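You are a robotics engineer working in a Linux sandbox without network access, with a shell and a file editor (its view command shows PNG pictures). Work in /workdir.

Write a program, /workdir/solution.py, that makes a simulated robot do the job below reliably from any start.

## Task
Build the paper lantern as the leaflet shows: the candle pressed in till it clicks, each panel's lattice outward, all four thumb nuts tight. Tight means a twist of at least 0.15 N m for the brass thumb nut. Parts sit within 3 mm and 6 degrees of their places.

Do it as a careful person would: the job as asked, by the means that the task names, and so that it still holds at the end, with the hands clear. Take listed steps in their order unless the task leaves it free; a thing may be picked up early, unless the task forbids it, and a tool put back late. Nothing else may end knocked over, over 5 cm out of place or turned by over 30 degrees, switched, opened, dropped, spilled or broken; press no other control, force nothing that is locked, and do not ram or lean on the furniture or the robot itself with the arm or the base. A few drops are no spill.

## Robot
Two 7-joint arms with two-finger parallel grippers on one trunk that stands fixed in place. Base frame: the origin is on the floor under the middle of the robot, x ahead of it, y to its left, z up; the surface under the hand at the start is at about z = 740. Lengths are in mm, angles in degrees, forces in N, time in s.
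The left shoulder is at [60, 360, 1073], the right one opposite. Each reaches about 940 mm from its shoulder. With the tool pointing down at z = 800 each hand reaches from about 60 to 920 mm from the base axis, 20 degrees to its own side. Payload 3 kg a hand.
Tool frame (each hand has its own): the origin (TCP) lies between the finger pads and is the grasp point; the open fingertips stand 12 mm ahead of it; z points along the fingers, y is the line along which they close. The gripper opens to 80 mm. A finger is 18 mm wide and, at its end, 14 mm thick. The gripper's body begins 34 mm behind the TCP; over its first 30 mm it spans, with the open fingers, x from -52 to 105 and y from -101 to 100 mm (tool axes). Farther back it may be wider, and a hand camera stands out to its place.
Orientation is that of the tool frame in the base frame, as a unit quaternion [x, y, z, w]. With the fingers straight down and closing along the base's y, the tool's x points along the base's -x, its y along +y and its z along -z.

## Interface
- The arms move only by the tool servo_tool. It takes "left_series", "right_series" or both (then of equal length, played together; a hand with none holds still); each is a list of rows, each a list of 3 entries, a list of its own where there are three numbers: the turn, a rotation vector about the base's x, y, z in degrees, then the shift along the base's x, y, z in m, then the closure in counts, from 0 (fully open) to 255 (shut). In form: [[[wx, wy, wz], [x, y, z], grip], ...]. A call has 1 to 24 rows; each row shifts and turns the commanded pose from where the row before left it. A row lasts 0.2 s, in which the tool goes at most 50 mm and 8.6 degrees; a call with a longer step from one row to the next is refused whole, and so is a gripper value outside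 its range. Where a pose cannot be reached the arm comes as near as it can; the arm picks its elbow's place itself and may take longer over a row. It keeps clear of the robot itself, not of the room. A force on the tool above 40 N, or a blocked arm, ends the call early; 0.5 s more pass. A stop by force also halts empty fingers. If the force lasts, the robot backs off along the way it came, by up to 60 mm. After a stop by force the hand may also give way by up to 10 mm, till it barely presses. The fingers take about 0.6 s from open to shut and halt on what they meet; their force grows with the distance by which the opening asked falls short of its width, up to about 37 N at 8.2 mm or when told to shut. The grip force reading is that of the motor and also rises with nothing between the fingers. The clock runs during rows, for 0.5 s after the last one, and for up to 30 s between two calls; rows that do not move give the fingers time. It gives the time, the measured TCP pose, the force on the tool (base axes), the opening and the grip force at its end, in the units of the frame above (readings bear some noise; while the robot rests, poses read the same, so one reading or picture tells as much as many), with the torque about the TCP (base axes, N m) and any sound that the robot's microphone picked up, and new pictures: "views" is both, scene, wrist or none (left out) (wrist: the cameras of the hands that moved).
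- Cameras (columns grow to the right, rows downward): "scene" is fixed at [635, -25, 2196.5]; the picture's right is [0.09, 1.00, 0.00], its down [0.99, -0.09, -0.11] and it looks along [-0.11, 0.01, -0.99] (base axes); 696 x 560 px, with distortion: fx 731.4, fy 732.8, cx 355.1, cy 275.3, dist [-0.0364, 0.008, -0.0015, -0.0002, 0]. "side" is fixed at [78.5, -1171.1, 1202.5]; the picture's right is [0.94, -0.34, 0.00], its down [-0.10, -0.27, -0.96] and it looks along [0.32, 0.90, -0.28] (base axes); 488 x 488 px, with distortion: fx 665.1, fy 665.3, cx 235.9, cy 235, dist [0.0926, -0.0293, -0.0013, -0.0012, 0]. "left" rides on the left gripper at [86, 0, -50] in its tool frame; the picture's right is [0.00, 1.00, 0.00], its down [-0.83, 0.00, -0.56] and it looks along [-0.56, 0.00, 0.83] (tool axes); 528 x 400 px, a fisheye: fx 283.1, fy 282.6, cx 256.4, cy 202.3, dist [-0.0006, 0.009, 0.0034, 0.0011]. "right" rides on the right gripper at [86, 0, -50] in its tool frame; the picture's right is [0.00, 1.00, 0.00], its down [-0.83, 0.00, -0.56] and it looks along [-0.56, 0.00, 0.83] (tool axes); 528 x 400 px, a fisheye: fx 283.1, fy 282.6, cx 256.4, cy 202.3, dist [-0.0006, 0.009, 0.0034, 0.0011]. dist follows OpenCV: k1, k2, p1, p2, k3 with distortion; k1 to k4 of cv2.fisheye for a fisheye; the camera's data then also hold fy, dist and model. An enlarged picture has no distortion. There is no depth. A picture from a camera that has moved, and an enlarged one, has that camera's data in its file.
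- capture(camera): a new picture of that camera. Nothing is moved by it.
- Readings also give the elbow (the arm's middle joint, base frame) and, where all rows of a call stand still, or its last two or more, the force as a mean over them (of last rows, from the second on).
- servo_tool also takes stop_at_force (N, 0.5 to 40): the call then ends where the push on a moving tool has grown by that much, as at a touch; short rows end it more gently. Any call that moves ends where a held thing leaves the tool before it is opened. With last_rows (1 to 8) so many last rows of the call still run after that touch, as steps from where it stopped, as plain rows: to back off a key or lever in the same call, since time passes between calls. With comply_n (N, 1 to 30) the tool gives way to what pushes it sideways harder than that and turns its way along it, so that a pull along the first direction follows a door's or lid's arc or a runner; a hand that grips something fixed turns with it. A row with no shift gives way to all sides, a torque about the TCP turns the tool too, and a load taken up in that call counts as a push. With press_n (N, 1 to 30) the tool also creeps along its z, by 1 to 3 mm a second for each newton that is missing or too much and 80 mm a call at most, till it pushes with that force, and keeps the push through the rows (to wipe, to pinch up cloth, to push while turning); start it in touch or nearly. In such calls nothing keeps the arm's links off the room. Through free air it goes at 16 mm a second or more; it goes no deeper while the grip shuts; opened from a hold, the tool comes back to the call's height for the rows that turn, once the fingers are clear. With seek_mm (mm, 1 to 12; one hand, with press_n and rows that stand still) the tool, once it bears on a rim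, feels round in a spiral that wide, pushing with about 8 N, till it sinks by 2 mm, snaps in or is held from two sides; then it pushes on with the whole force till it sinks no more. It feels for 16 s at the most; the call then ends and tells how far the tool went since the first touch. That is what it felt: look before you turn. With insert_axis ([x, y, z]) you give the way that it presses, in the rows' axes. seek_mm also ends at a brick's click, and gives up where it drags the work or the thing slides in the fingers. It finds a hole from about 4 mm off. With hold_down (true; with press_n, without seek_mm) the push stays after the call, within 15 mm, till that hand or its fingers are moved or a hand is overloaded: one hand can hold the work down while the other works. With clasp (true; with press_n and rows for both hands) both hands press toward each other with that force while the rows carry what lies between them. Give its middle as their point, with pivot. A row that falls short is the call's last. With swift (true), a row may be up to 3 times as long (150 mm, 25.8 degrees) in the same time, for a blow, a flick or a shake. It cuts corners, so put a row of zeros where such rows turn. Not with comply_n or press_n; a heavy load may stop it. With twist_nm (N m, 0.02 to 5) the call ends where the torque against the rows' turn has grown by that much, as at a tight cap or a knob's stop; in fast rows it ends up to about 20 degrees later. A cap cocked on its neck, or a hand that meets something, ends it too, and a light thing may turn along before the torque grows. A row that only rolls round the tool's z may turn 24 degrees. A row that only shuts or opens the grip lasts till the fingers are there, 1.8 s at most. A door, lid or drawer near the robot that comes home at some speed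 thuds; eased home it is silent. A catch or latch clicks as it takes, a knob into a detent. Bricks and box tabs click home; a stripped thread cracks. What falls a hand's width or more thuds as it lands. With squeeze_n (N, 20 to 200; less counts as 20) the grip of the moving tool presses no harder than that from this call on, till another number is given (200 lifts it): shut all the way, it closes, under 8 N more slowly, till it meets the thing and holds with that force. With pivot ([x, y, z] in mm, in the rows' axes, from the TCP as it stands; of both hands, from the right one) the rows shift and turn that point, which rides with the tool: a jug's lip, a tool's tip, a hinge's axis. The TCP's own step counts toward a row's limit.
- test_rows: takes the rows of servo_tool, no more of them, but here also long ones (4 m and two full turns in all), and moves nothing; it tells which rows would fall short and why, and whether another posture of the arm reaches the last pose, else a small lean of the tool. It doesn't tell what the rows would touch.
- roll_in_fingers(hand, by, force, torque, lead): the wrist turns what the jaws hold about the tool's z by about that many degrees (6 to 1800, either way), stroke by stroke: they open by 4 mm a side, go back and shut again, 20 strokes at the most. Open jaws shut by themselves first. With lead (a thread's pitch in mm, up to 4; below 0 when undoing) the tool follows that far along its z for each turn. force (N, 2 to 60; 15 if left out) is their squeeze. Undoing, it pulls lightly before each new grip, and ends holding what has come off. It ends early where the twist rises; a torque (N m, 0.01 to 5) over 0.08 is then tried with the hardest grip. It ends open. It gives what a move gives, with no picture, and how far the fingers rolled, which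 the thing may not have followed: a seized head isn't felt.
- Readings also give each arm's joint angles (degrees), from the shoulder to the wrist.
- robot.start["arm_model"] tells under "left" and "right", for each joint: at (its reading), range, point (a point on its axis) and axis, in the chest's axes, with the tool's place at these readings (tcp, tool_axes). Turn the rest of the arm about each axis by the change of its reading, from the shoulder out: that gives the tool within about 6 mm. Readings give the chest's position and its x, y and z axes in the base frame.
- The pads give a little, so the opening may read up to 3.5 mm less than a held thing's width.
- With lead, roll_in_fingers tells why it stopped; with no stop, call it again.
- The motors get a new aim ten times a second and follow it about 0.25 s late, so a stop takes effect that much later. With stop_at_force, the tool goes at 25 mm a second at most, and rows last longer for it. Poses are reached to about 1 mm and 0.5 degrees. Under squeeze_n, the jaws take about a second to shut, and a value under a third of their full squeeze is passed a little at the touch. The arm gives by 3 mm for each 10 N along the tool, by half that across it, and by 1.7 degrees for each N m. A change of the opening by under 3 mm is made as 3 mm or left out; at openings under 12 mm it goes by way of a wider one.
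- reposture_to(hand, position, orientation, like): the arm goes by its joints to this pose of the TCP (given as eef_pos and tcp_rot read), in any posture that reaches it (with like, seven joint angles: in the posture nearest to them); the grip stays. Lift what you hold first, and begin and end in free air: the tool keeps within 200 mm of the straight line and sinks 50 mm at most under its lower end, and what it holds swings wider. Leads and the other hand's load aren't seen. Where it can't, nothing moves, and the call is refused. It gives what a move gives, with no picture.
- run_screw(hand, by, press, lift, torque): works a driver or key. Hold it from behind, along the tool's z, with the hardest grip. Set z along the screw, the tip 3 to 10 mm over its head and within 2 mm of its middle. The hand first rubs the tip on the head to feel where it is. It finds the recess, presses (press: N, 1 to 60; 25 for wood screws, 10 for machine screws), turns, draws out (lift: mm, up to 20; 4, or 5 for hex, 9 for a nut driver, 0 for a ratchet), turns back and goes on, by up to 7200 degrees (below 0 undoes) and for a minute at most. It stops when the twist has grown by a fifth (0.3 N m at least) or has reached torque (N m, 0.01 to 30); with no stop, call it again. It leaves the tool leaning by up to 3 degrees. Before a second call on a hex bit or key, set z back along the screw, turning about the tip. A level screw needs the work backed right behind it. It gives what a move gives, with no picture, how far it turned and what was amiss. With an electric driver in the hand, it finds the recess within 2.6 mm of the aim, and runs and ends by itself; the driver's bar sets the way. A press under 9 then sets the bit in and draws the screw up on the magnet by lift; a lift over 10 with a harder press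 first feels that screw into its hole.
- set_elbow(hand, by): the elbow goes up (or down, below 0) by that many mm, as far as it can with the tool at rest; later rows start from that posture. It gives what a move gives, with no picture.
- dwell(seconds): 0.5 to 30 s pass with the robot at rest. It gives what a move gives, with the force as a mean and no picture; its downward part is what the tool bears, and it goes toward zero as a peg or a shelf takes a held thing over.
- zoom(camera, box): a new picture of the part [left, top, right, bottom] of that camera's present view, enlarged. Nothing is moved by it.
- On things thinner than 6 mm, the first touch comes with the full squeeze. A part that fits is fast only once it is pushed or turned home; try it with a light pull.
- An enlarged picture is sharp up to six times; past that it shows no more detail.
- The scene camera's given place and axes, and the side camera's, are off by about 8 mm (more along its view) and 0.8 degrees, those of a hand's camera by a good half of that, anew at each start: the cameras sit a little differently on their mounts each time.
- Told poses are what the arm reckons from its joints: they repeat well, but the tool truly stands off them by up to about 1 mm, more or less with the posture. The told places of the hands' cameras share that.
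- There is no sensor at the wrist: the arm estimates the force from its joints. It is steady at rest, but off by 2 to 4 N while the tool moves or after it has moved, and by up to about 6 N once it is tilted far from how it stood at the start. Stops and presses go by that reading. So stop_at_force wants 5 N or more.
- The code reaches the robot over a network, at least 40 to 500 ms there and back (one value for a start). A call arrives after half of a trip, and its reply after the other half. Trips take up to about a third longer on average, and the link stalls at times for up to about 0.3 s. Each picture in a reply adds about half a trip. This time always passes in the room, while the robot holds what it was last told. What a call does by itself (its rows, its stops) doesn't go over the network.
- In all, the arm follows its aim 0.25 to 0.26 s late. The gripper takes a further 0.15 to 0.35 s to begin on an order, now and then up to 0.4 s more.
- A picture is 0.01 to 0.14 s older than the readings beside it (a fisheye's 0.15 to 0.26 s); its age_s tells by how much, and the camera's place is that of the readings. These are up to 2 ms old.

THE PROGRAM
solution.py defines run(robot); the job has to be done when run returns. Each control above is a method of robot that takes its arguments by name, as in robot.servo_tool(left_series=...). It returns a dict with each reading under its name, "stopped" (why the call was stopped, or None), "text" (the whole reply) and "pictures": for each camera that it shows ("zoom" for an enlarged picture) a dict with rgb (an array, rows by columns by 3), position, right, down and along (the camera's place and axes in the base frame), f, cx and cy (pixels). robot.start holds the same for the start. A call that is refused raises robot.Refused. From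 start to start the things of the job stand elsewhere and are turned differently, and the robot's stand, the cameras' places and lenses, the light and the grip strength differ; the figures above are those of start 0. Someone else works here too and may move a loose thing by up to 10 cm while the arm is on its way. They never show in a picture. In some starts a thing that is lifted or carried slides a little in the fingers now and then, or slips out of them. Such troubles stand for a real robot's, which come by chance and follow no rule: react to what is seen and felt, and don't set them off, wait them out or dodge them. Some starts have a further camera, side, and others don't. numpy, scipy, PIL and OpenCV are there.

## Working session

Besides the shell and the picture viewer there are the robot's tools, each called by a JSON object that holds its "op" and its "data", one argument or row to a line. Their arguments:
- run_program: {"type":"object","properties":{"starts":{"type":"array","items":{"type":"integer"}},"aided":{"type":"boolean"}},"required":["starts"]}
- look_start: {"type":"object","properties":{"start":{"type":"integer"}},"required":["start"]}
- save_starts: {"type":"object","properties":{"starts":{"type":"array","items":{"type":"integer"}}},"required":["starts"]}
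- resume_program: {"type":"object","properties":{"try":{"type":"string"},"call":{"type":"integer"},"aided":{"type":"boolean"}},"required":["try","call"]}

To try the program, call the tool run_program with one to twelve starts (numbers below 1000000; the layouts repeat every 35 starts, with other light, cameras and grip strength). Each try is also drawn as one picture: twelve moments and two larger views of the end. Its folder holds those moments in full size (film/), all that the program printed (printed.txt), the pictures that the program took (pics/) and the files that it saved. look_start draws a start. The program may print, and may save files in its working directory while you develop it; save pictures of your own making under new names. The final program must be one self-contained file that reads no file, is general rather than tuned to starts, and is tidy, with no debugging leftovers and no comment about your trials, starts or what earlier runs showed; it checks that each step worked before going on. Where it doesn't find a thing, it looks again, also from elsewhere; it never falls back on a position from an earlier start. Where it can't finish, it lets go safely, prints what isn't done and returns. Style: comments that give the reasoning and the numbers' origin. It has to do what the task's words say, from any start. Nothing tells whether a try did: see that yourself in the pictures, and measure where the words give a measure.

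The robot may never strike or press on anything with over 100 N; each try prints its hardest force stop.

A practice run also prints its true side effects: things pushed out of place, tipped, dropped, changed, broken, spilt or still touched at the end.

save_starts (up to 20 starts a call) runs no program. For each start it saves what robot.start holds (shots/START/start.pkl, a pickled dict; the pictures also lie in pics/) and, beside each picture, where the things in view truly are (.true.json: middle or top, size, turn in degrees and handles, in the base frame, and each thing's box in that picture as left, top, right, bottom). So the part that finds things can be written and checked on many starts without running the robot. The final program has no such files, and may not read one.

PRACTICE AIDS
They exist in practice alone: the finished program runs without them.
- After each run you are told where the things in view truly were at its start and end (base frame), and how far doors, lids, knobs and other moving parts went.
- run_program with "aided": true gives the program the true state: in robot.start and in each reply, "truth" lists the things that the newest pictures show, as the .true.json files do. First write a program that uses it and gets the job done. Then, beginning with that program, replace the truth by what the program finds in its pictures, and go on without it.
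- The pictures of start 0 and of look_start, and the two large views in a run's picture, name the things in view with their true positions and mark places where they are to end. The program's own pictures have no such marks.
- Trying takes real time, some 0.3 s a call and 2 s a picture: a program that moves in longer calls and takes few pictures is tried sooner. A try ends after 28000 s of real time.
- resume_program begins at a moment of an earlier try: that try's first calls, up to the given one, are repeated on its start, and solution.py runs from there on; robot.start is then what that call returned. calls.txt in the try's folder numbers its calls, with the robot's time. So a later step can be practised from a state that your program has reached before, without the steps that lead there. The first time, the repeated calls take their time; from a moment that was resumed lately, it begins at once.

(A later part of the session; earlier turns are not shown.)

```bash
cd /workdir && sed -n 270,520p src/g_job*
```

```text
            self.show_to_camera(arm, thing, seat)
        target = seat.pose @ inverse(thing.place)
        self.go(arm, raised(target, heights[0]))
        for height in heights:
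            if height != heights[0] and arm.sink_to(raised(target, height), 6) > 3:
                break
            if seat.holder is not None:
                held, there = self.line_up(arm, thing, seat)
                if not (held and there):
                    arm.travel(line(arm.aim, raised(arm.aim, heights[0] - height), 8))
                    if not there:
                        self.find_again(arm, seat.holder)
                    elif kind != "panel" and not self.gauge_load(arm, thing):
                        raise Setback(f"the {kind} is not seen in the fingers")
                    return False
            target = self.aimed(seat) @ pose(*nudge) @ inverse(thing.place)
            arm.steer_to(raised(target, height), thing.place[:3, 3], 0.35 if seat.holder and height == heights[-1] else 1.2)
        else:
            if self.push_home(arm, thing, seat, target) and arm.reply["stopped"] and self.holds(arm):
                return True
        self.check_hold(arm)
        arm.travel(line(arm.aim, raised(arm.aim, target[2, 3] + heights[0] - arm.hand.pose[2, 3]), 8))
        return False

    def push_home(self, arm, thing, seat, target):
        """Lowers a part that has been lined up till it bears; tells whether it is in its seat then."""
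        kind = thing.kind

        def left(force=6):
            return arm.sink_to(raised(target, -5), force) - 5

        gap = left()
        if not seat.in_lantern:
            return gap < 6
        if kind == "candle" and gap > NEARLY_HOME[kind] and not arm.clicked:
            left(16)   # if it has only slid in the fingers, this clicks it in
        elif kind == "nut" and ON_THREAD < gap < 10:
            gap = self.feel_for_stud(arm, left, gap)
        elif kind != "nut" and 4 < gap < LINE_UP[kind][-1] - 9:   # it has entered, but rubs
            gap = left(10)
        return arm.clicked if kind == "candle" and gap > NEARLY_HOME[kind] else gap < NEARLY_HOME[kind]

    def feel_for_stud(self, arm, left, first):
        """The nut may stand on the stud's tip, beside its hole. It is tried all round in steps so
        small that they do no harm if it has caught the thread after all."""
        start = arm.aim
        for step in ((1.5, 0), (-1.5, 0), (0, 1.5), (0, -1.5), (0, 0)):
            arm.travel([raised(arm.aim, 2.5), raised(start @ pose(*step), 2.5)])
            gap = left()
            if gap < first - 0.9:
                break
        return gap

    def holds(self, arm):
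        """A post that has slid may hang by its stud."""
        least = 2.5 if self.load(arm).kind == "post" else self.grip.width - 3.5
        return arm.opening > least and "left the tool" not in (arm.reply["stopped"] or "")

    def check_hold(self, arm):
        thing = self.load(arm)
        if thing is not None and not self.holds(arm):
            raise Lost(f"the {thing.kind} has slipped from the fingers")

    def put(self, arm, thing, seat):
        """Sets the held part into its seat, or else back where it came from."""
        for goal in (seat, self.origin):
            for count, nudge in enumerate(NUDGES):
                try:
                    done = self.lower(arm, thing, goal, nudge, count > 0)
                except Lost:
                    raise
                except Setback as setback:
                    self.check_hold(arm)
                    print("Setback:", setback)
                    self.rise_clear(arm)
                    if isinstance(setback, Regrip) and goal is not self.origin:
                        break
                    continue
                if done and goal is seat:
                    return
                if done:
                    self.release(arm, thing, goal)
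                    raise Setback(f"the {thing.kind} doesn't go into its place")
        raise GiveUp(f"the {thing.kind} goes neither into its place nor back")

    def release(self, arm, thing, seat):
        thing.sit(seat)
        arm.open_to(self.grip.opening)
        self.rise(arm, HOVER[thing.kind])

    def rise_clear(self, arm):
        """Straight up, till the hand and what it holds are over everything."""
        load = self.load(arm)
        lowest = arm.aim[2, 3] - 35 if load is None else load.corners()[:, 2].min()
        if lowest < CLEAR_HEIGHT - 5:
            self.rise(arm, CLEAR_HEIGHT - lowest)

    def rise(self, arm, height):
        arm.travel([arm.pulled_in(T) for T in line(arm.aim, raised(arm.aim, height), 15)])

    def carry(self, things, choices, seats):
        arm, thing, seat = self.take(things, choices, seats)
        self.put(arm, thing, seat)
        self.release(arm, thing, seat)
        return arm, thing, seat

    # ---- Making room

    def clearance(self, without):
        """From each cell to the table's edge or to the nearest clutter, low thing and tall thing."""
        gaps = {True: [], False: []}
        for thing in self.others(without):
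            gaps[bool(thing.corners()[:, 2].max() > TABLE + 50)].append(self.gap_to(thing))
        far = [np.full(GRID.shape[:2], 999.0)]
        return (ndimage.distance_transform_edt(self.table) * CELL,
                np.min(gaps[False] + far, 0), np.min(gaps[True] + far, 0))

    def free_spots(self, arm, thing):
        """Places on the table in easy reach and clear of the work spot, with their costs, from near to far."""
        edge, low, tall = self.clearance(thing)
        size = np.linalg.norm(np.ptp(thing.corners()[:, :2], axis=0)) / 2
        reach = np.linalg.norm(GRID - arm.shoulder[:2], axis=-1)
        fine = ((np.minimum(edge, low) > max(70, size + 15)) & (tall > 110) & (reach > 380) & (reach < 640)
                & ~cells_near(self.work_spot[:2, 3], 240))
        costs = np.where(fine, np.linalg.norm(GRID - thing.pose[:2, 3], axis=-1) / 300 + 60 / (1 + low), np.inf)
        while costs.min() < np.inf:
            cell = np.unravel_index(costs.argmin(), costs.shape)
            yield pose(*GRID[cell], TABLE), costs[cell]
            costs[cells_near(GRID[cell], 70)] = np.inf

    def free_seats(self, arm, thing):
        """Places from which the part can be taken for fitting; a fallen one is to lie there as it does now."""
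        obstacles, seats = self.obstacles(thing), []
        rest = max(RESTING[thing.kind] + [pose(pitch=90, roll=roll) for roll in (90, 180, 270)], key=lambda T: T[2, :3] @ thing.pose[2, :3])
        model = Thing(thing.kind, rest)
        model.settle()
        rest = pose(*-model.middle()[:2], -TABLE) @ model.place
        for spot, cost in self.free_spots(arm, thing):
            if tilt_of(rest) == 0:
                places = [spot @ pose(yaw=yaw_of(thing.pose) + arm.heading(spot) - arm.heading(thing.pose)) @ rest]
            else:
                places = [spot @ pose(yaw=arm.heading(spot) + turn) @ rest for turn in (-90, 0, 90, 180)]
            seats += [Seat(place, cost=cost) for place in places if (thing.kind == "nut" and tilt_of(rest) > 0)
                      or any(column_room(arm, place @ grip.place, grip.opening, obstacles) > 5 for grip in GRIPS[thing.kind])]
            if len(seats) >= 6:
                break
        return seats

    def tilted_seats(self, arm, thing):
        return [TiltedSeat(spot @ tool(0, 0, 0, arm.heading(spot) + turn, lean), cost=cost)
                for spot, cost in islice(self.free_spots(arm, thing), 5) for turn in range(0, 360, 45) for lean in TIPPING]

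    @contextmanager
    def at_full_stretch(self):
        """What is out of easy reach is fetched with the arm all but straight."""
        for arm in self.arms:
            arm.longest = FULL_STRETCH
        try:
            yield
        finally:
            for arm in self.arms:
                arm.longest = EASY_STRETCH

    def move_aside(self, things):
        """Takes one of these parts, which all lie alike, to a better place."""
        thing = things[0]
        fallen = thing.kind == "nut" and tilt_of(thing.pose) > 45
        choices = grips_as_it_lies(thing, both_ways(15, 30)) if fallen else ANY_GRIPS[thing.kind]
        try:
            self.carry(things, choices, self.free_seats)
        except NoWay:
            with self.at_full_stretch():
                self.carry(things, choices, self.free_seats)

    def tip_up(self, nut):
        """Turns a fallen nut by most of a quarter turn toward upright, and lets it drop the rest."""
        try:
            self.carry([nut], grips_as_it_lies(nut, TIPPING), self.tilted_seats)
            self.miss(nut)
        except NoWay:
            self.move_aside([nut])

    def access(self, thing):
        """The most room that any grip on the candle or a nut will have when its turn comes."""
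        staying = ("post stand", "panel stand") + (("post", "panel", "frame") if thing.kind == "candle" else ())
        obstacles = self.surfaces([other for other in self.things if other.kind in staying])
        arm = self.nearest_arm(thing.pose)
        with self.at_full_stretch():
            return max(column_room(arm, thing.pose @ grip.place, grip.opening, obstacles) for grip in ANY_GRIPS[thing.kind])

    def make_way(self):
        """Where the post stand keeps the hands off a small part, it is slid aside by one of its
        posts: just once, and by less than the 50 mm that it may end out of place."""
        stand, = self.of_kind("post stand")
        cramped = [thing for thing in self.of_kind("candle") + self.of_kind("nut")
                   if distance(thing.pose, stand.pose) < 220 and self.access(thing) < 2]
        start, neighbours, best = stand.pose, self.obstacles(stand), (2, None)
        for shift in [start[:3, :2] @ step for step in ((40, 0), (-40, 0), (0, 40), (0, -40))] if cramped else []:
            stand.pose = pose(*shift) @ start
            merit = min([load_room(stand, stand.pose, neighbours)] + [self.access(thing) for thing in cramped])
            best = max(best, (merit, shift), key=lambda entry: entry[0])
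        stand.pose, shift = start, best[1]
        if shift is not None:
            def seats(arm, post):
                return [Seat(pose(*shift) @ post.pose)]

            _, post, *_ = self.approach(self.group(stand)[1:], GRIPS["post"], seats)
            # Pushed with a pad's face, the post cannot tip in the fingers.
            facing = [grip for grip in GRIPS["post"] if abs((post.pose @ grip.place)[:3, 1] @ shift) > 30]
            arm, post, grip, _ = self.approach([post], facing, seats)
            self.grasp(arm, post, grip)
            arm.move(pose(*shift) @ arm.aim, 4, stop_at_force=12)
            stand.pose = pose(*shift) @ stand.pose
            arm.open_to(grip.opening)
            self.way_made = True
            self.rise(arm, HOVER["post"])
            if not self.inspect(arm, post):
                self.find_again(arm, stand)
        self.way_made = True

    def choose_work_spot(self, stuck):
        """Where both arms reach all corners of the lantern with upright tools and the hands have
        room beside the stands, near the base and with few small parts in the way. stuck: those
        that can't be moved yet."""
        gaps = [ndimage.distance_transform_edt(self.table) * CELL - 115, GRID[..., 0] - 420]
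        gaps += [650 - np.linalg.norm(GRID - arm.shoulder[:2], axis=-1) for arm in self.arms]
        gaps += [self.gap_to(thing) - 170 for thing in self.things if thing.kind in ("post stand", "panel stand", "frame")]
        for nut in self.of_kind("nut"):   # to fetch a far one, the forearm has to lie low
            arm = self.nearest_arm(nut.pose)
            if distance(nut.pose, pose(*arm.shoulder)) > 840:
                gaps.append(np.abs((GRID - arm.shoulder[:2]) @ (arm.outward(nut.pose)[::-1] * [1, -1])) - 200)
        merit = np.minimum(np.min(gaps, 0), 10) - np.linalg.norm(GRID - self.base.pose[:2, 3], axis=-1) / 50
        for thing in self.of_kind("nut") + self.of_kind("candle"):
            gap = self.gap_to(thing)
            merit -= (gap < 120) * (1000 if thing in stuck else 8) + (gap < 170) * 8
        spot = pose(*GRID[np.unravel_index(merit.argmax(), merit.shape)], TABLE)
        # The last joint lacks a sixth of a full turn. With the base square to the arm that brings
        # the panels, that gap falls between two sides of the lantern.
        heading = self.nearest_arm(self.of_kind("panel stand")[0].pose).heading(spot)
        yaw = yaw_of(self.base.pose)
        return spot @ pose(yaw=yaw + (heading - yaw + 45) % 90 - 45)
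```

```bash
cd /workdir && cat src/h_lantern* && cat devlayer.py build.py ed.py x_resume.py e20.py
```

```text
# ---------------------------------------------------------------------------------------------
# The leaflet's steps
# ---------------------------------------------------------------------------------------------

CANDLE_SEAT = 32.5   # the cup's floor, over the table
FRAME_SEAT = BASE_TOP + POST_LENGTH
NUT_SEAT = FRAME_SEAT + FRAME_THICKNESS
TIGHT = 0.25         # N m; the task asks for 0.15, and the pads slip from about 0.3 on


class Detour(Exception):
    """A part has been moved or turned to where it can be taken; the step begins anew."""


class Lantern(Fitter):
    def __init__(self, robot):
        super().__init__(robot)
        self.fitted = []
        self.panels_sorted = False

    def loose(self, kind):
        return [thing for thing in self.of_kind(kind) if thing not in self.fitted]

    def vacant(self, kind, places, holder):
        """Seats at those of these places in the holder that no other such part takes up."""
        seats = [Seat(place, holder) for place in places]
        return lambda arm, thing: [seat for seat in seats if all(
            distance(seat.pose, other.pose) > 30 for other in self.of_kind(kind) if other.holder is holder and other is not thing)]

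    def fit_part(self, kind, places):
        """Takes a loose part to a vacant place; gives the arm, which still holds it, the part and its seat."""
        try:
            arm, thing, seat = self.take(self.loose(kind), GRIPS[kind], self.vacant(kind, places, self.base))
        except NoWay:
            self.rearrange(self.loose(kind))
            raise Detour from None
        self.put(arm, thing, seat)
        return arm, thing, seat

    def rearrange(self, things):
        """Brings one of these parts a step nearer to where and how it can be taken for fitting."""
        kind = things[0].kind
        upright = [thing for thing in things if tilt_of(thing.pose) < 45]
        if kind == "nut" and not upright:
            self.tip_up(things[0])
        elif kind in ANY_GRIPS:
            self.move_aside(upright or things[:1])
        else:
            raise NoWay(f"no grip takes the {kind} to its place")

    def finish(self, arm, thing, seat):
        """Lets go. A picture, from here or else from another side, then has to show the part in its
        seat, well within the task's 3 mm and 6 degrees. A nut goes where its stud leans."""
        self.release(arm, thing, seat)
        for turn in (None, -60, 40):
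            if turn is not None:
                self.go(arm, arm.lookout(thing.middle(), turn, 1020, 120))
            if (self.inspect(arm, thing) and distance(thing.pose, seat.pose) < (5 if thing.kind == "nut" else 2.5)
                    and np.linalg.norm(turn_between(thing.pose, seat.pose)) < 5):
                self.fitted.append(thing)
                return
        self.miss(thing)
        raise Setback(f"the {thing.kind} is not seen in its place")

    def clear_work_spot(self, kinds, radius):
        """Moves such parts away that lie this near to it; gives one that can't be moved, if any."""
        for thing in self.things:
            if thing.kind in kinds and distance(thing.pose, self.work_spot) < radius + 20 * (thing.kind == "candle"):
                try:
                    self.move_aside([thing])
                except NoWay:
                    return thing
        return None

    def place_base(self):
        """The base is carried to where there is room to build on it."""
        stuck = []
        while not stuck or stuck[-1] is not None:
            self.work_spot = self.choose_work_spot(stuck)
            stuck.append(self.clear_work_spot(("nut", "candle"), 125))
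            if stuck[-1] in stuck[:-1]:
                raise Setback("there is no room for the lantern")
        arm, *_ = self.carry([self.base], GRIPS["base"], lambda arm, thing: [Seat(self.work_spot)])
        if not self.inspect(arm, self.base):
            self.find_again(arm, self.base)
        for arm in sorted(self.arms, key=lambda other: other is not arm):
            self.calibrate(self.use(arm))
        self.fitted.append(self.base)
        self.clear_work_spot(("nut",), 175)   # beside the finished lantern the hand would have no room

    def fit_candle(self):
        candle, = self.of_kind("candle")
        if tilt_of(candle.pose) > 45:
            arm = self.use(self.nearest_arm(candle.pose))
            # From right over its middle both ends are in sight; far away, the camera gets there
            # with the hand turned round.
            turns = (0, -90, 80) if distance(candle.pose, pose(*arm.shoulder)) < 700 else (-180, -140, -195)
            turn = self.look_over(arm, candle, wick_turn, [(turn, 985, 0) for turn in turns])
            candle.pose = candle.pose @ pose(z=CANDLE_LENGTH / 2, roll=turn) @ pose(z=-CANDLE_LENGTH / 2)
        if candle.holder is None:
            arm, _, seat = self.fit_part("candle", [pose(z=CANDLE_SEAT, yaw=yaw) for yaw in ALL_ROUND])
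            self.release(arm, candle, seat)
        self.press_candle(self.use(self.nearest_arm(candle.pose)), candle)

    def press_candle(self, arm, candle):
        """With the fingertips, which stay apart for the wick, harder each time till it clicks."""
        arm.open_to(10)
        self.go(arm, arm.lookout(candle.middle(), 0, TABLE + CANDLE_SEAT + CANDLE_LENGTH + 50))
        if not self.inspect(arm, candle):
            self.miss(candle)
            raise Setback("the candle is not seen in its cup")
        if not any(other.clicked for other in self.arms):
            top = apply(candle.pose, (0, 0, CANDLE_LENGTH))
            touch = tool(*top[:2], top[2] + 12, tool_yaw(arm.aim))
            arm.steer_to(raised(touch, 10), tolerance=1)
            for force, slow in ((18, 30), (26, 30), (34, 30), (34, 0)):
                if not arm.clicked:
                    arm.sink_to(raised(touch, -16), force, slow)
            self.rise(arm, 50)
            if not arm.clicked:
                raise Setback("the candle did not click")
        self.fitted.append(candle)

    def fit_post(self):
        places = [pose(PITCH * i, PITCH * j, BASE_TOP, np.degrees(np.arctan2(-j, -i)) - 45) for i, j in CORNERS]
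        self.finish(*self.fit_part("post", places))

    def sort_out_panels(self):
        """Sees which face of each panel bears the lattice, from before the stand."""
        panels = self.of_kind("panel")
        arm = self.use(self.nearest_arm(panels[0].holder.pose))
        self.go(arm, arm.lookout(panels[0].holder.middle(), 0, 1050, 240))
        view = arm.zoom(np.concatenate([panel.corners() for panel in panels]))
        seen = self.measure([view], panels[0].holder)
        # A view is judged with the poses that were measured in it.
        turns = [lattice_turn([view], panel, self.things) if seen else None for panel in panels]
        for panel, turn in zip(panels, turns):
            if turn is None:
                turn = self.look_over(arm, panel, lattice_turn, [(turn, 1020, 200) for turn in (-50, 50, -100)])
            panel.turn_round(turn)
        self.panels_sorted = True

    def fit_panel(self):
        if not self.panels_sorted:
            self.sort_out_panels()
        self.finish(*self.fit_part("panel", [pose(yaw=90 * k) @ pose(0, -PITCH, BASE_TOP) for k in range(4)]))

    def fit_frame(self):
        self.finish(*self.fit_part("frame", [pose(z=FRAME_SEAT, yaw=90 * k) for k in range(4)]))

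    def fit_nut(self):
        """A nut that has caught its thread is never lifted again: it would pull the post out."""
        if not self.loose("nut"):
            self.overview = self.look_around()
            self.add(Thing("nut", pose(z=TABLE)))
        nut = next((nut for nut in self.loose("nut") if nut.holder is self.base), None)
        if nut is None:
            places = [pose(PITCH * i, PITCH * j, NUT_SEAT, yaw) for i, j in CORNERS for yaw in (0, 120, 240)]
            arm, nut, seat = self.fit_part("nut", places)
            nut.sit(seat)
        else:
            arm, seat = self.use(self.nearest_arm(nut.pose)), Seat(nut.home, self.base)
            over = tool(*nut.pose[:2, 3], TABLE + NUT_SEAT + 40, arm.heading(nut.pose))
            arm.open_to(40)
            self.go(arm, over)
            arm.sink_to(raised(over, -20), 6)
        self.tighten(arm, nut)
        self.finish(arm, nut, seat)

    def tighten(self, arm, nut):
        """The nut stands some seven turns over the frame. Rolling doesn't feel a nut that is tight
        already, so the twist is measured whenever it may be."""
        yaw = tool_yaw(arm.aim)
        for turns in range(2, 16, 2):
            stopped = arm.roll(720, TIGHT)
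            if "nothing" in stopped:
                self.miss(nut)
                raise Lost("the nut has left its stud")
            self.centre_on(arm, nut, max(7 - turns, 0), yaw)
            if (stopped or turns >= 8) and self.twist(arm) > (0.1 if "torque" in stopped and turns > 4 else 0.15):
                return
        raise Setback("the nut doesn't get tight")

    def centre_on(self, arm, nut, height, yaw):
        """The hand drifts as it rolls. This brings it back over the nut, which should be about that
        high over the frame, and down to where the nut will end."""
        start = nut.place = raised(pose(*nut.place[:2, 3], NUT_SEAT), height)
        if fit([arm.zoom(nut.corners())], [(nut, (2, 2, 2, 0, 0, 0))], self.things, 5)[0] < SEEN:
            nut.place = start
        target = tool(*nut.pose[:2, 3], TABLE + NUT_SEAT + 16, yaw)
        arm.steer_to(target, tolerance=0.6)

    def twist(self, arm):
        """Turns the nut on in small steps with the hardest grip; gives the twist that it bears.
        The pads creep, so it is read right after each step; the first only takes up the play."""
        at_rest, readings = arm.mean_torque(), []
        arm.open_to(0, squeeze_n=200)
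        for _ in range(9):
            arm.follow([turned(arm.aim, -4)])
            readings.append(arm.torque[2])
        arm.open_to(self.grip.opening)
        return np.mean(readings[1:]) - at_rest

    def build(self):
        self.attempt(self.survey, lambda: self.surveyed, 3)
        self.attempt(self.make_way, lambda: self.way_made, 4)
        for kind, count, step in (("base", 1, self.place_base), ("candle", 1, self.fit_candle),
                                  ("post", 4, self.fit_post), ("panel", 4, self.fit_panel),
                                  ("frame", 1, self.fit_frame), ("nut", 4, self.fit_nut)):
            self.attempt(step, lambda: self.count(kind) == count, 4 * count + 6)

    def count(self, kind):
        return sum(thing.kind == kind for thing in self.fitted)

    def attempt(self, step, done, tries):
        for _ in range(tries):
            try:
                self.free_hands()
                step()
            except Detour:
                pass
            except (Setback, self.robot.Refused) as setback:
                print("Setback:", setback)
            if done():
                return
        raise GiveUp("a step failed again and again")

    def free_hands(self):
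        """After a setback: finds what has been dropped, puts back what is held, and rises clear."""
        for arm in self.arms:
            thing = self.load(arm)
            if thing is not None and not self.holds(arm):
                self.miss(thing)
                arm.open_to(self.grip.opening)
            elif thing is not None:
                self.rise_clear(arm)
                self.put(arm, thing, self.origin)
                self.release(arm, thing, self.origin)
            elif arm.closure == 255:
                arm.open_to(min(arm.opening + 14, 80))
            self.rise_clear(arm)
            if arm.wound_up():
                self.park(arm)
        for thing in self.missing():
            if not self.look_for(thing, [seat for seat in (self.goal, self.origin) if seat.holder]):
                raise GiveUp(f"the {thing.kind} that has fallen is not to be seen")

    def let_go(self, arm):
        """What is still held is lowered onto a free patch of the table and left there."""
        thing = self.load(arm)
        if thing is not None and self.holds(arm):
            self.rise_clear(arm)
            edge, low, tall = self.clearance(thing)
            reach = np.linalg.norm(GRID - arm.shoulder[:2], axis=-1)
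            merit = np.min([edge, low, tall - 40, reach - 300, 750 - reach], 0)
            self.go(arm, pose(*GRID[np.unravel_index(merit.argmax(), merit.shape)] - thing.middle()[:2]) @ arm.aim)
            arm.sink_to(raised(arm.aim, TABLE - 5 - thing.corners()[:, 2].min()), 6)
            arm.open_to(self.grip.opening)
        if thing is not None:
            thing.hand_to(None)

    def leave(self):
        for arm in self.arms:
            try:
                self.let_go(arm)
                self.rise_clear(arm)
                self.park(arm)
            except (Setback, self.robot.Refused) as setback:
                print("Setback:", setback)

    def report(self):
        missing = [f"{count - self.count(kind)} of {count} {name}" for kind, count, name in
                   (("candle", 1, "candle"), ("post", 4, "posts"), ("panel", 4, "panels"), ("frame", 1, "top frame"),
                    ("nut", 4, "thumb nuts")) if self.count(kind) < count]
        print("Not done, left to fit: " + ", ".join(missing) if missing else "The lantern is built.")


def run(robot):
    lantern = Lantern(robot)
    try:
        lantern.build()
    except (GiveUp, Setback, robot.Refused) as reason:
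        print("Giving up:", reason)
    lantern.leave()
    lantern.report()
import time,traceback,functools,pickle,warnings
warnings.simplefilter('ignore')
np.set_printoptions(precision=2,suppress=True,linewidth=250)
LOG=open('log.txt','w',buffering=1); ST=dict(calls=0,t=0,depth=0,n=0,job=None)
def log(*a): print(f"{ST['calls']:4d} {ST['t']:6.0f}"+'  '*ST['depth'],*a,file=LOG)
def pp(T):
    e=Rotation.from_matrix(T[:3,:3]).as_euler('ZYX',degrees=True)
    return '(%.1f %.1f %.1f|%.1f %.1f %.1f)'%(*T[:3,3],*e)
def sh(x):
    if isinstance(x,Seat): return 'seat'+pp(x.pose)
    if isinstance(x,Thing): return x.kind+pp(x.pose)
    if isinstance(x,Arm): return x.name
    if isinstance(x,Grip): return f'grip{pp(x.place)}c{x.cost:.1f}'
    if isinstance(x,np.ndarray): return pp(x) if x.shape==(4,4) else (str(x) if x.size<17 else '')
    if isinstance(x,tuple): return ' '.join(sh(y) for y in x)
    if isinstance(x,(float,np.floating)): return f'{x:.2f}'
    if isinstance(x,(int,str,bool,np.bool_,np.integer)) or x is None: return str(x)
    return ''
def draw(view,things):
    im=np.clip(view.rgb,0,255).astype(np.uint8)[:,:,::-1].copy()
    for t in things:
        if not len(t.edge_points): continue
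        T=t.pose; P=apply(T,t.edge_points); G=t.edge_tangents@T[:3,:3].T
        e=find_edges(view,P,G,things,0.8)
        if e is None: continue
        for (u,v),w in zip(view.project(P[e[0]]),e[4]): cv2.circle(im,(int(round(u)),int(round(v))),0 if view.lens.focal[0]<500 else 1,(255,255,0) if w>0 else (255,0,255),-1)
    return im
def traced(f,name,enter=False):
    @functools.wraps(f)
    def g(*a,**k):
        if enter: log('>',name,*[sh(x) for x in a]); ST['depth']+=1
        try: r=f(*a,**k)
        except Setback as e:
            if not getattr(e,'told',0): log('!!',name,e); e.told=1
            raise
        finally:
            if enter: ST['depth']-=1
        if not enter or r is not None: log(name,*[sh(x) for x in a if not enter],'=>',sh(r))
        return r
    return g
for c,names in ((Bench,'survey view_fingertips calibrate find_again find_anywhere look_for identify'),(Fitter,'make_way grasp put lower release move_aside tip_up look_over'),(Lantern,'place_base fit_candle press_candle fit_post fit_panel fit_frame fit_nut tighten finish')):
    for n in names.split():
        if hasattr(c,n): setattr(c,n,traced(getattr(c,n),n,True))
for c,names in ((Fitter,'plan line_up gauge_load choose_work_spot feel_for_stud'),(Arm,'sink_to reposture'),(Lantern,'twist')):
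    for n in names.split(): setattr(c,n,traced(getattr(c,n),n))
for n in 'groove_turn wick_turn lattice_turn hunt'.split(): globals()[n]=traced(globals()[n],n)
_search=search
def search(views,group,others,where):
    for r in _search(views,group,others,where): log('search',sh(group[0]),f'{r:.2f}'); yield r
_fit=fit
def fit(views,unknowns,things,span,parts=None):
    before=[u[0].pose for u in unknowns]; r=_fit(views,unknowns,things,span,parts)
    P=parts or [u[0] for u in unknowns]; tag=''
    if r[0]<.7 and r.max()<.9 or r[0]<.55 and P[0].kind!='panel' or ST.get('all'):
        tag=f"f{ST['calls']}_{ST['n']}"; ST['n']+=1; cv2.imwrite(tag+'.jpg',draw(views[-1],list({id(t):t for t in [*P,*things]}.values())))
    log('fit',len(views),' '.join(f'{p.kind}:{s:.2f}' for p,s in zip(P,r) if s>0 or p is P[0]),'|',' '.join(u[0].kind+pp(inverse(b)@u[0].pose) for u,b in list(zip(unknowns,before))[:4]),tag)
    return r
_steer=Arm.steer_to
def steer_to(s,target,point=(0,0,0),tolerance=0.35):
    c=ST['calls']; _steer(s,target,point,tolerance); log('steer',ST['calls']-c,'miss',apply(target,point)-apply(s.hand.pose,point),'lag',s.aim[:3,3]-s.hand.pose[:3,3],'q7',s.reply[s.name+'_joint angles'][6],round(s.wrist_turn(s.aim)),'stretch',round(s.stretch(s.aim)))
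Arm.steer_to=steer_to
class Spy:
    def __init__(s,r): s._r=r; s.start=r.start; s.Refused=r.Refused
    def __getattr__(s,n):
        f=getattr(s._r,n)
        def g(**k):
            r=f(**k); ST['calls']+=1; ST['t']=r.get('time_s',ST['t'])
            if n=='test_rows':
                if any('fall short' in key for key in r): log('test_rows',r['text'][:300].replace('\n',' '))
            elif n=='roll_in_fingers': h=k['hand']; log('roll',r['stopped'],r.get('fingers rolled'),r.get('strokes'),r[h+'_eef_pos'],'F',r[h+'_ft_force'],'T',r[h+'_ft_torque'],r.get('heard'))
            elif (r.get('stopped') and 'stop_at_force' not in k) or r.get('heard'): log('STOP',r.get('stopped'),'heard',r.get('heard'))
            elif r.get('stopped'): h='left' if 'left_series' in k else 'right'; log('touch',r['stopped'][:18],'' if 'changed by as much' in r['stopped'] else r['stopped'],'F',r[h+'_ft_force'],'T',r[h+'_ft_torque'],'o',r[h+'_opening'])
            if 0: h='left' if 'left_series' in k else 'right'; log('shut',r[h+'_opening'],r[h+'_finger_force'])
            return r
        return g
_init=Lantern.__init__
def init(s,r): _init(s,r); ST['job']=s
Lantern.__init__=init
_run=run
def run(robot):
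    t=time.time()
    try: _run(Spy(robot))
    except Exception: log(traceback.format_exc()); print(traceback.format_exc()[-600:])
    for th in ST['job'].things: log('end',sh(th))
    for a in ST['job'].arms: log('mount',pp(inverse(MOUNT)@a.mount.pose))
    print(f"real {time.time()-t:.0f}s cpu {time.process_time():.0f}s sim {ST['t']:.0f}s calls {ST['calls']}")

_lf=Bench.look_for
def lf(s,thing,seats):
    dump(s,f"state{ST['calls']}.pkl"); return _lf(s,thing,seats)
Bench.look_for=lf
def dump(s,f):
    D=dict(things=[(t.kind,t.place,t.home,s.things.index(t.holder) if t.holder in s.things else (None if t.holder is None else [a.name for a in s.arms if a.hand is t.holder][0]),t in s.fitted) for t in s.things],
      arms=[(a.mount.pose,a.balance,a.aim,a.closure,vars(a.lens)) for a in s.arms],clutter=s.clutter.astype(np.float32),heights=s.heights.astype(np.float32),table=s.table,field=s.field,work=s.work_spot,sorted=s.panels_sorted,
      grip=s.grip and (s.grip.place,s.grip.width),origin=s.origin and (s.origin.place,s.things.index(s.origin.holder) if s.origin.holder else None))
    pickle.dump(D,open(f,'wb'))
_attempt=Lantern.attempt
def attempt(s,step,done,tries):
    def st():
        if s.surveyed: dump(s,f"step{ST['calls']}.pkl"); log('joints',*[np.round(a.joints).astype(int) for a in s.arms])
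        step()
    return _attempt(s,st,done,tries)
Lantern.attempt=attempt
_open=Arm.open_to
def open_to(s,w,**k):
    _open(s,w,**k)
    if w==0: log('shut',s.opening,s.reply[s.name+'_finger_force'])
Arm.open_to=open_to
import sys
from dev import source
s=source()
if len(sys.argv)>1: s+='\n\n'+open('devlayer.py').read()
if len(sys.argv)>2: s+='\n\n'+open(sys.argv[2]).read()
open('solution.py','w').write(s)
def sub(f,a,b,n=1):
    import glob
    f=glob.glob(f'/workdir/src/{f}*.py')[0] if len(f)==1 else f
    s=open(f).read(); assert s.count(a)>=1,(f,a); assert n==0 or s.count(a)==1,('twice',f,a); open(f,'w').write(s.replace(a,b))
def cut(f,start,end,new):
    "replace from start up to (not incl.) end"
    import glob
    f=glob.glob(f'/workdir/src/{f}*.py')[0] if len(f)==1 else f
    s=open(f).read(); assert s.count(start)==1,(f,start,s.count(start)); i=s.index(start); j=len(s) if end is None else s.index(end,i+1)
    open(f,'w').write(s[:i]+new+s[j:])
def load_state(f,robot):
    D=pickle.load(open(f,'rb')); b=Lantern(robot); T=[]
    for k,p,h,ho,fi in D['things']:
        t=Thing(k,p); t.home=h; T.append(t)
    for t,(k,p,h,ho,fi) in zip(T,D['things']):
        t.holder=None if ho is None else (T[ho] if isinstance(ho,int) else [a.hand for a in b.arms if a.name==ho][0])
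        if fi: b.fitted.append(t)
    b.things=T; b.base=b.of_kind('base')[0]
    for a,(m,bal,aim,cl,lens) in zip(b.arms,D['arms']):
        a.mount.pose=m; a.balance=bal; a.closure=cl; a.lens=Lens.__new__(Lens); vars(a.lens).update(lens)
    b.clutter,b.table,b.field,b.work_spot,b.panels_sorted=D['clutter'].astype(float),D['table'],D['field'],D['work'],D['sorted']; b.calibrated=b.surveyed=True
    h=np.zeros(GRID.shape[:2]); np.maximum.at(h,cell_at(b.clutter),b.clutter[:,2]-740); b.raise_clutter(D['heights']>0 if 'heights' in D else ndimage.binary_opening(ndimage.maximum_filter(h,3)>0,np.ones((10,10))))
    return b
def truth(robot,cam,name):
    T=robot.capture(camera=cam)['truth']
    if isinstance(T,dict): T=sum(T.values(),[])
    return [t for t in T if name in t['name']]
def tr(robot,cam,name,n=None):
    L=truth(robot,cam,name); L=[t for t in L if n is None or np.linalg.norm(np.subtract(t['centre'][:2],n[:2]))<150]
    print('  truth',[{k:v for k,v in t.items() if k in('centre','yaw','tilt','size','foot_top_z')} for t in L]); return L
def run(robot):
    b=load_state('/workdir/runs/035_start22/step299.pkl',Spy(robot)); a=b.arms[1]
    P=b.loose("panel")
    seat=Seat(pose(430,400,746,90)@pose(roll=35))
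    arm,th,seat=b.take(P,GRIPS["panel"],lambda a,t:[Seat(pose(400,400,746,0))]); p=th
    goal=seat.pose@pose(roll=35)@inverse(th.place)
    b.go(a,raised(goal,20)); a.sink_to(raised(goal,-10),6); a.open_to(60)
    a.travel(line(a.aim,a.aim@pose(z=-50),10)); b.rise(a,150)
    b.miss(p); tr(robot,'left','panel',(400,330)); print(ST['calls'])
    print(b.look_for(p,[]),pp(p.pose),p.middle(),ST['calls'])
    dump(b,'flat.pkl')
```

```bash
cd /workdir; ls runs | tr '\n' ' '; grep -h "slipped\|left the tool" runs/*/printed.txt | sort | uniq -c | sort -rn | head -20
```

```text
003_start5 004_start5 005_start0 006_start0 007_start5 008_start0 009_start16 009_start20 009_start27 009_start34 009_start6 009_start8 010_start6 011_start0 012_start0 013_start0 014_start0 015_start0 016_start0 017_start0 018_start0 019_start0 020_start0 021_start0 022_start0 023_start0 023_start5 024_start0 024_start5 025_start0 025_start3 026_start0 027_start1 027_start2 027_start3 027_start4 027_start5 027_start7 028_start1 028_start7 029_start10 029_start11 029_start12 029_start13 029_start14 029_start15 029_start17 029_start18 029_start3 029_start9 030_start9 031_start9 032_start9 033_start9 034_start19 034_start21 034_start22 034_start25 034_start28 034_start31 034_start38 034_start47 034_start49 034_start51 034_start53 034_start69 035_start19 035_start22 035_start23 035_start24 035_start26 035_start28 035_start31 035_start38 035_start47 035_start49 035_start53 035_start69 036_start28 037_start22       6 Setback: the nut has slipped from the fingers
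      3 Setback: the left arm was stopped on its way: stopped in row 5 (left hand): the held thing left the tool; the commanded pose is now the measured one
      2 Setback: the base has slipped from the fingers
      1 Setback: the post has slipped from the fingers
      1 Setback: the panel has slipped from the fingers
      1 Setback: the candle has slipped from the fingers
      1 Giving up: the nut has slipped from the fingers
      1 Giving up: the base has slipped from the fingers
      1 <run_path>.Setback: the left arm was stopped on its way: stopped in row 4 (left hand): the held thing left the tool; the commanded pose is now the measured one
```

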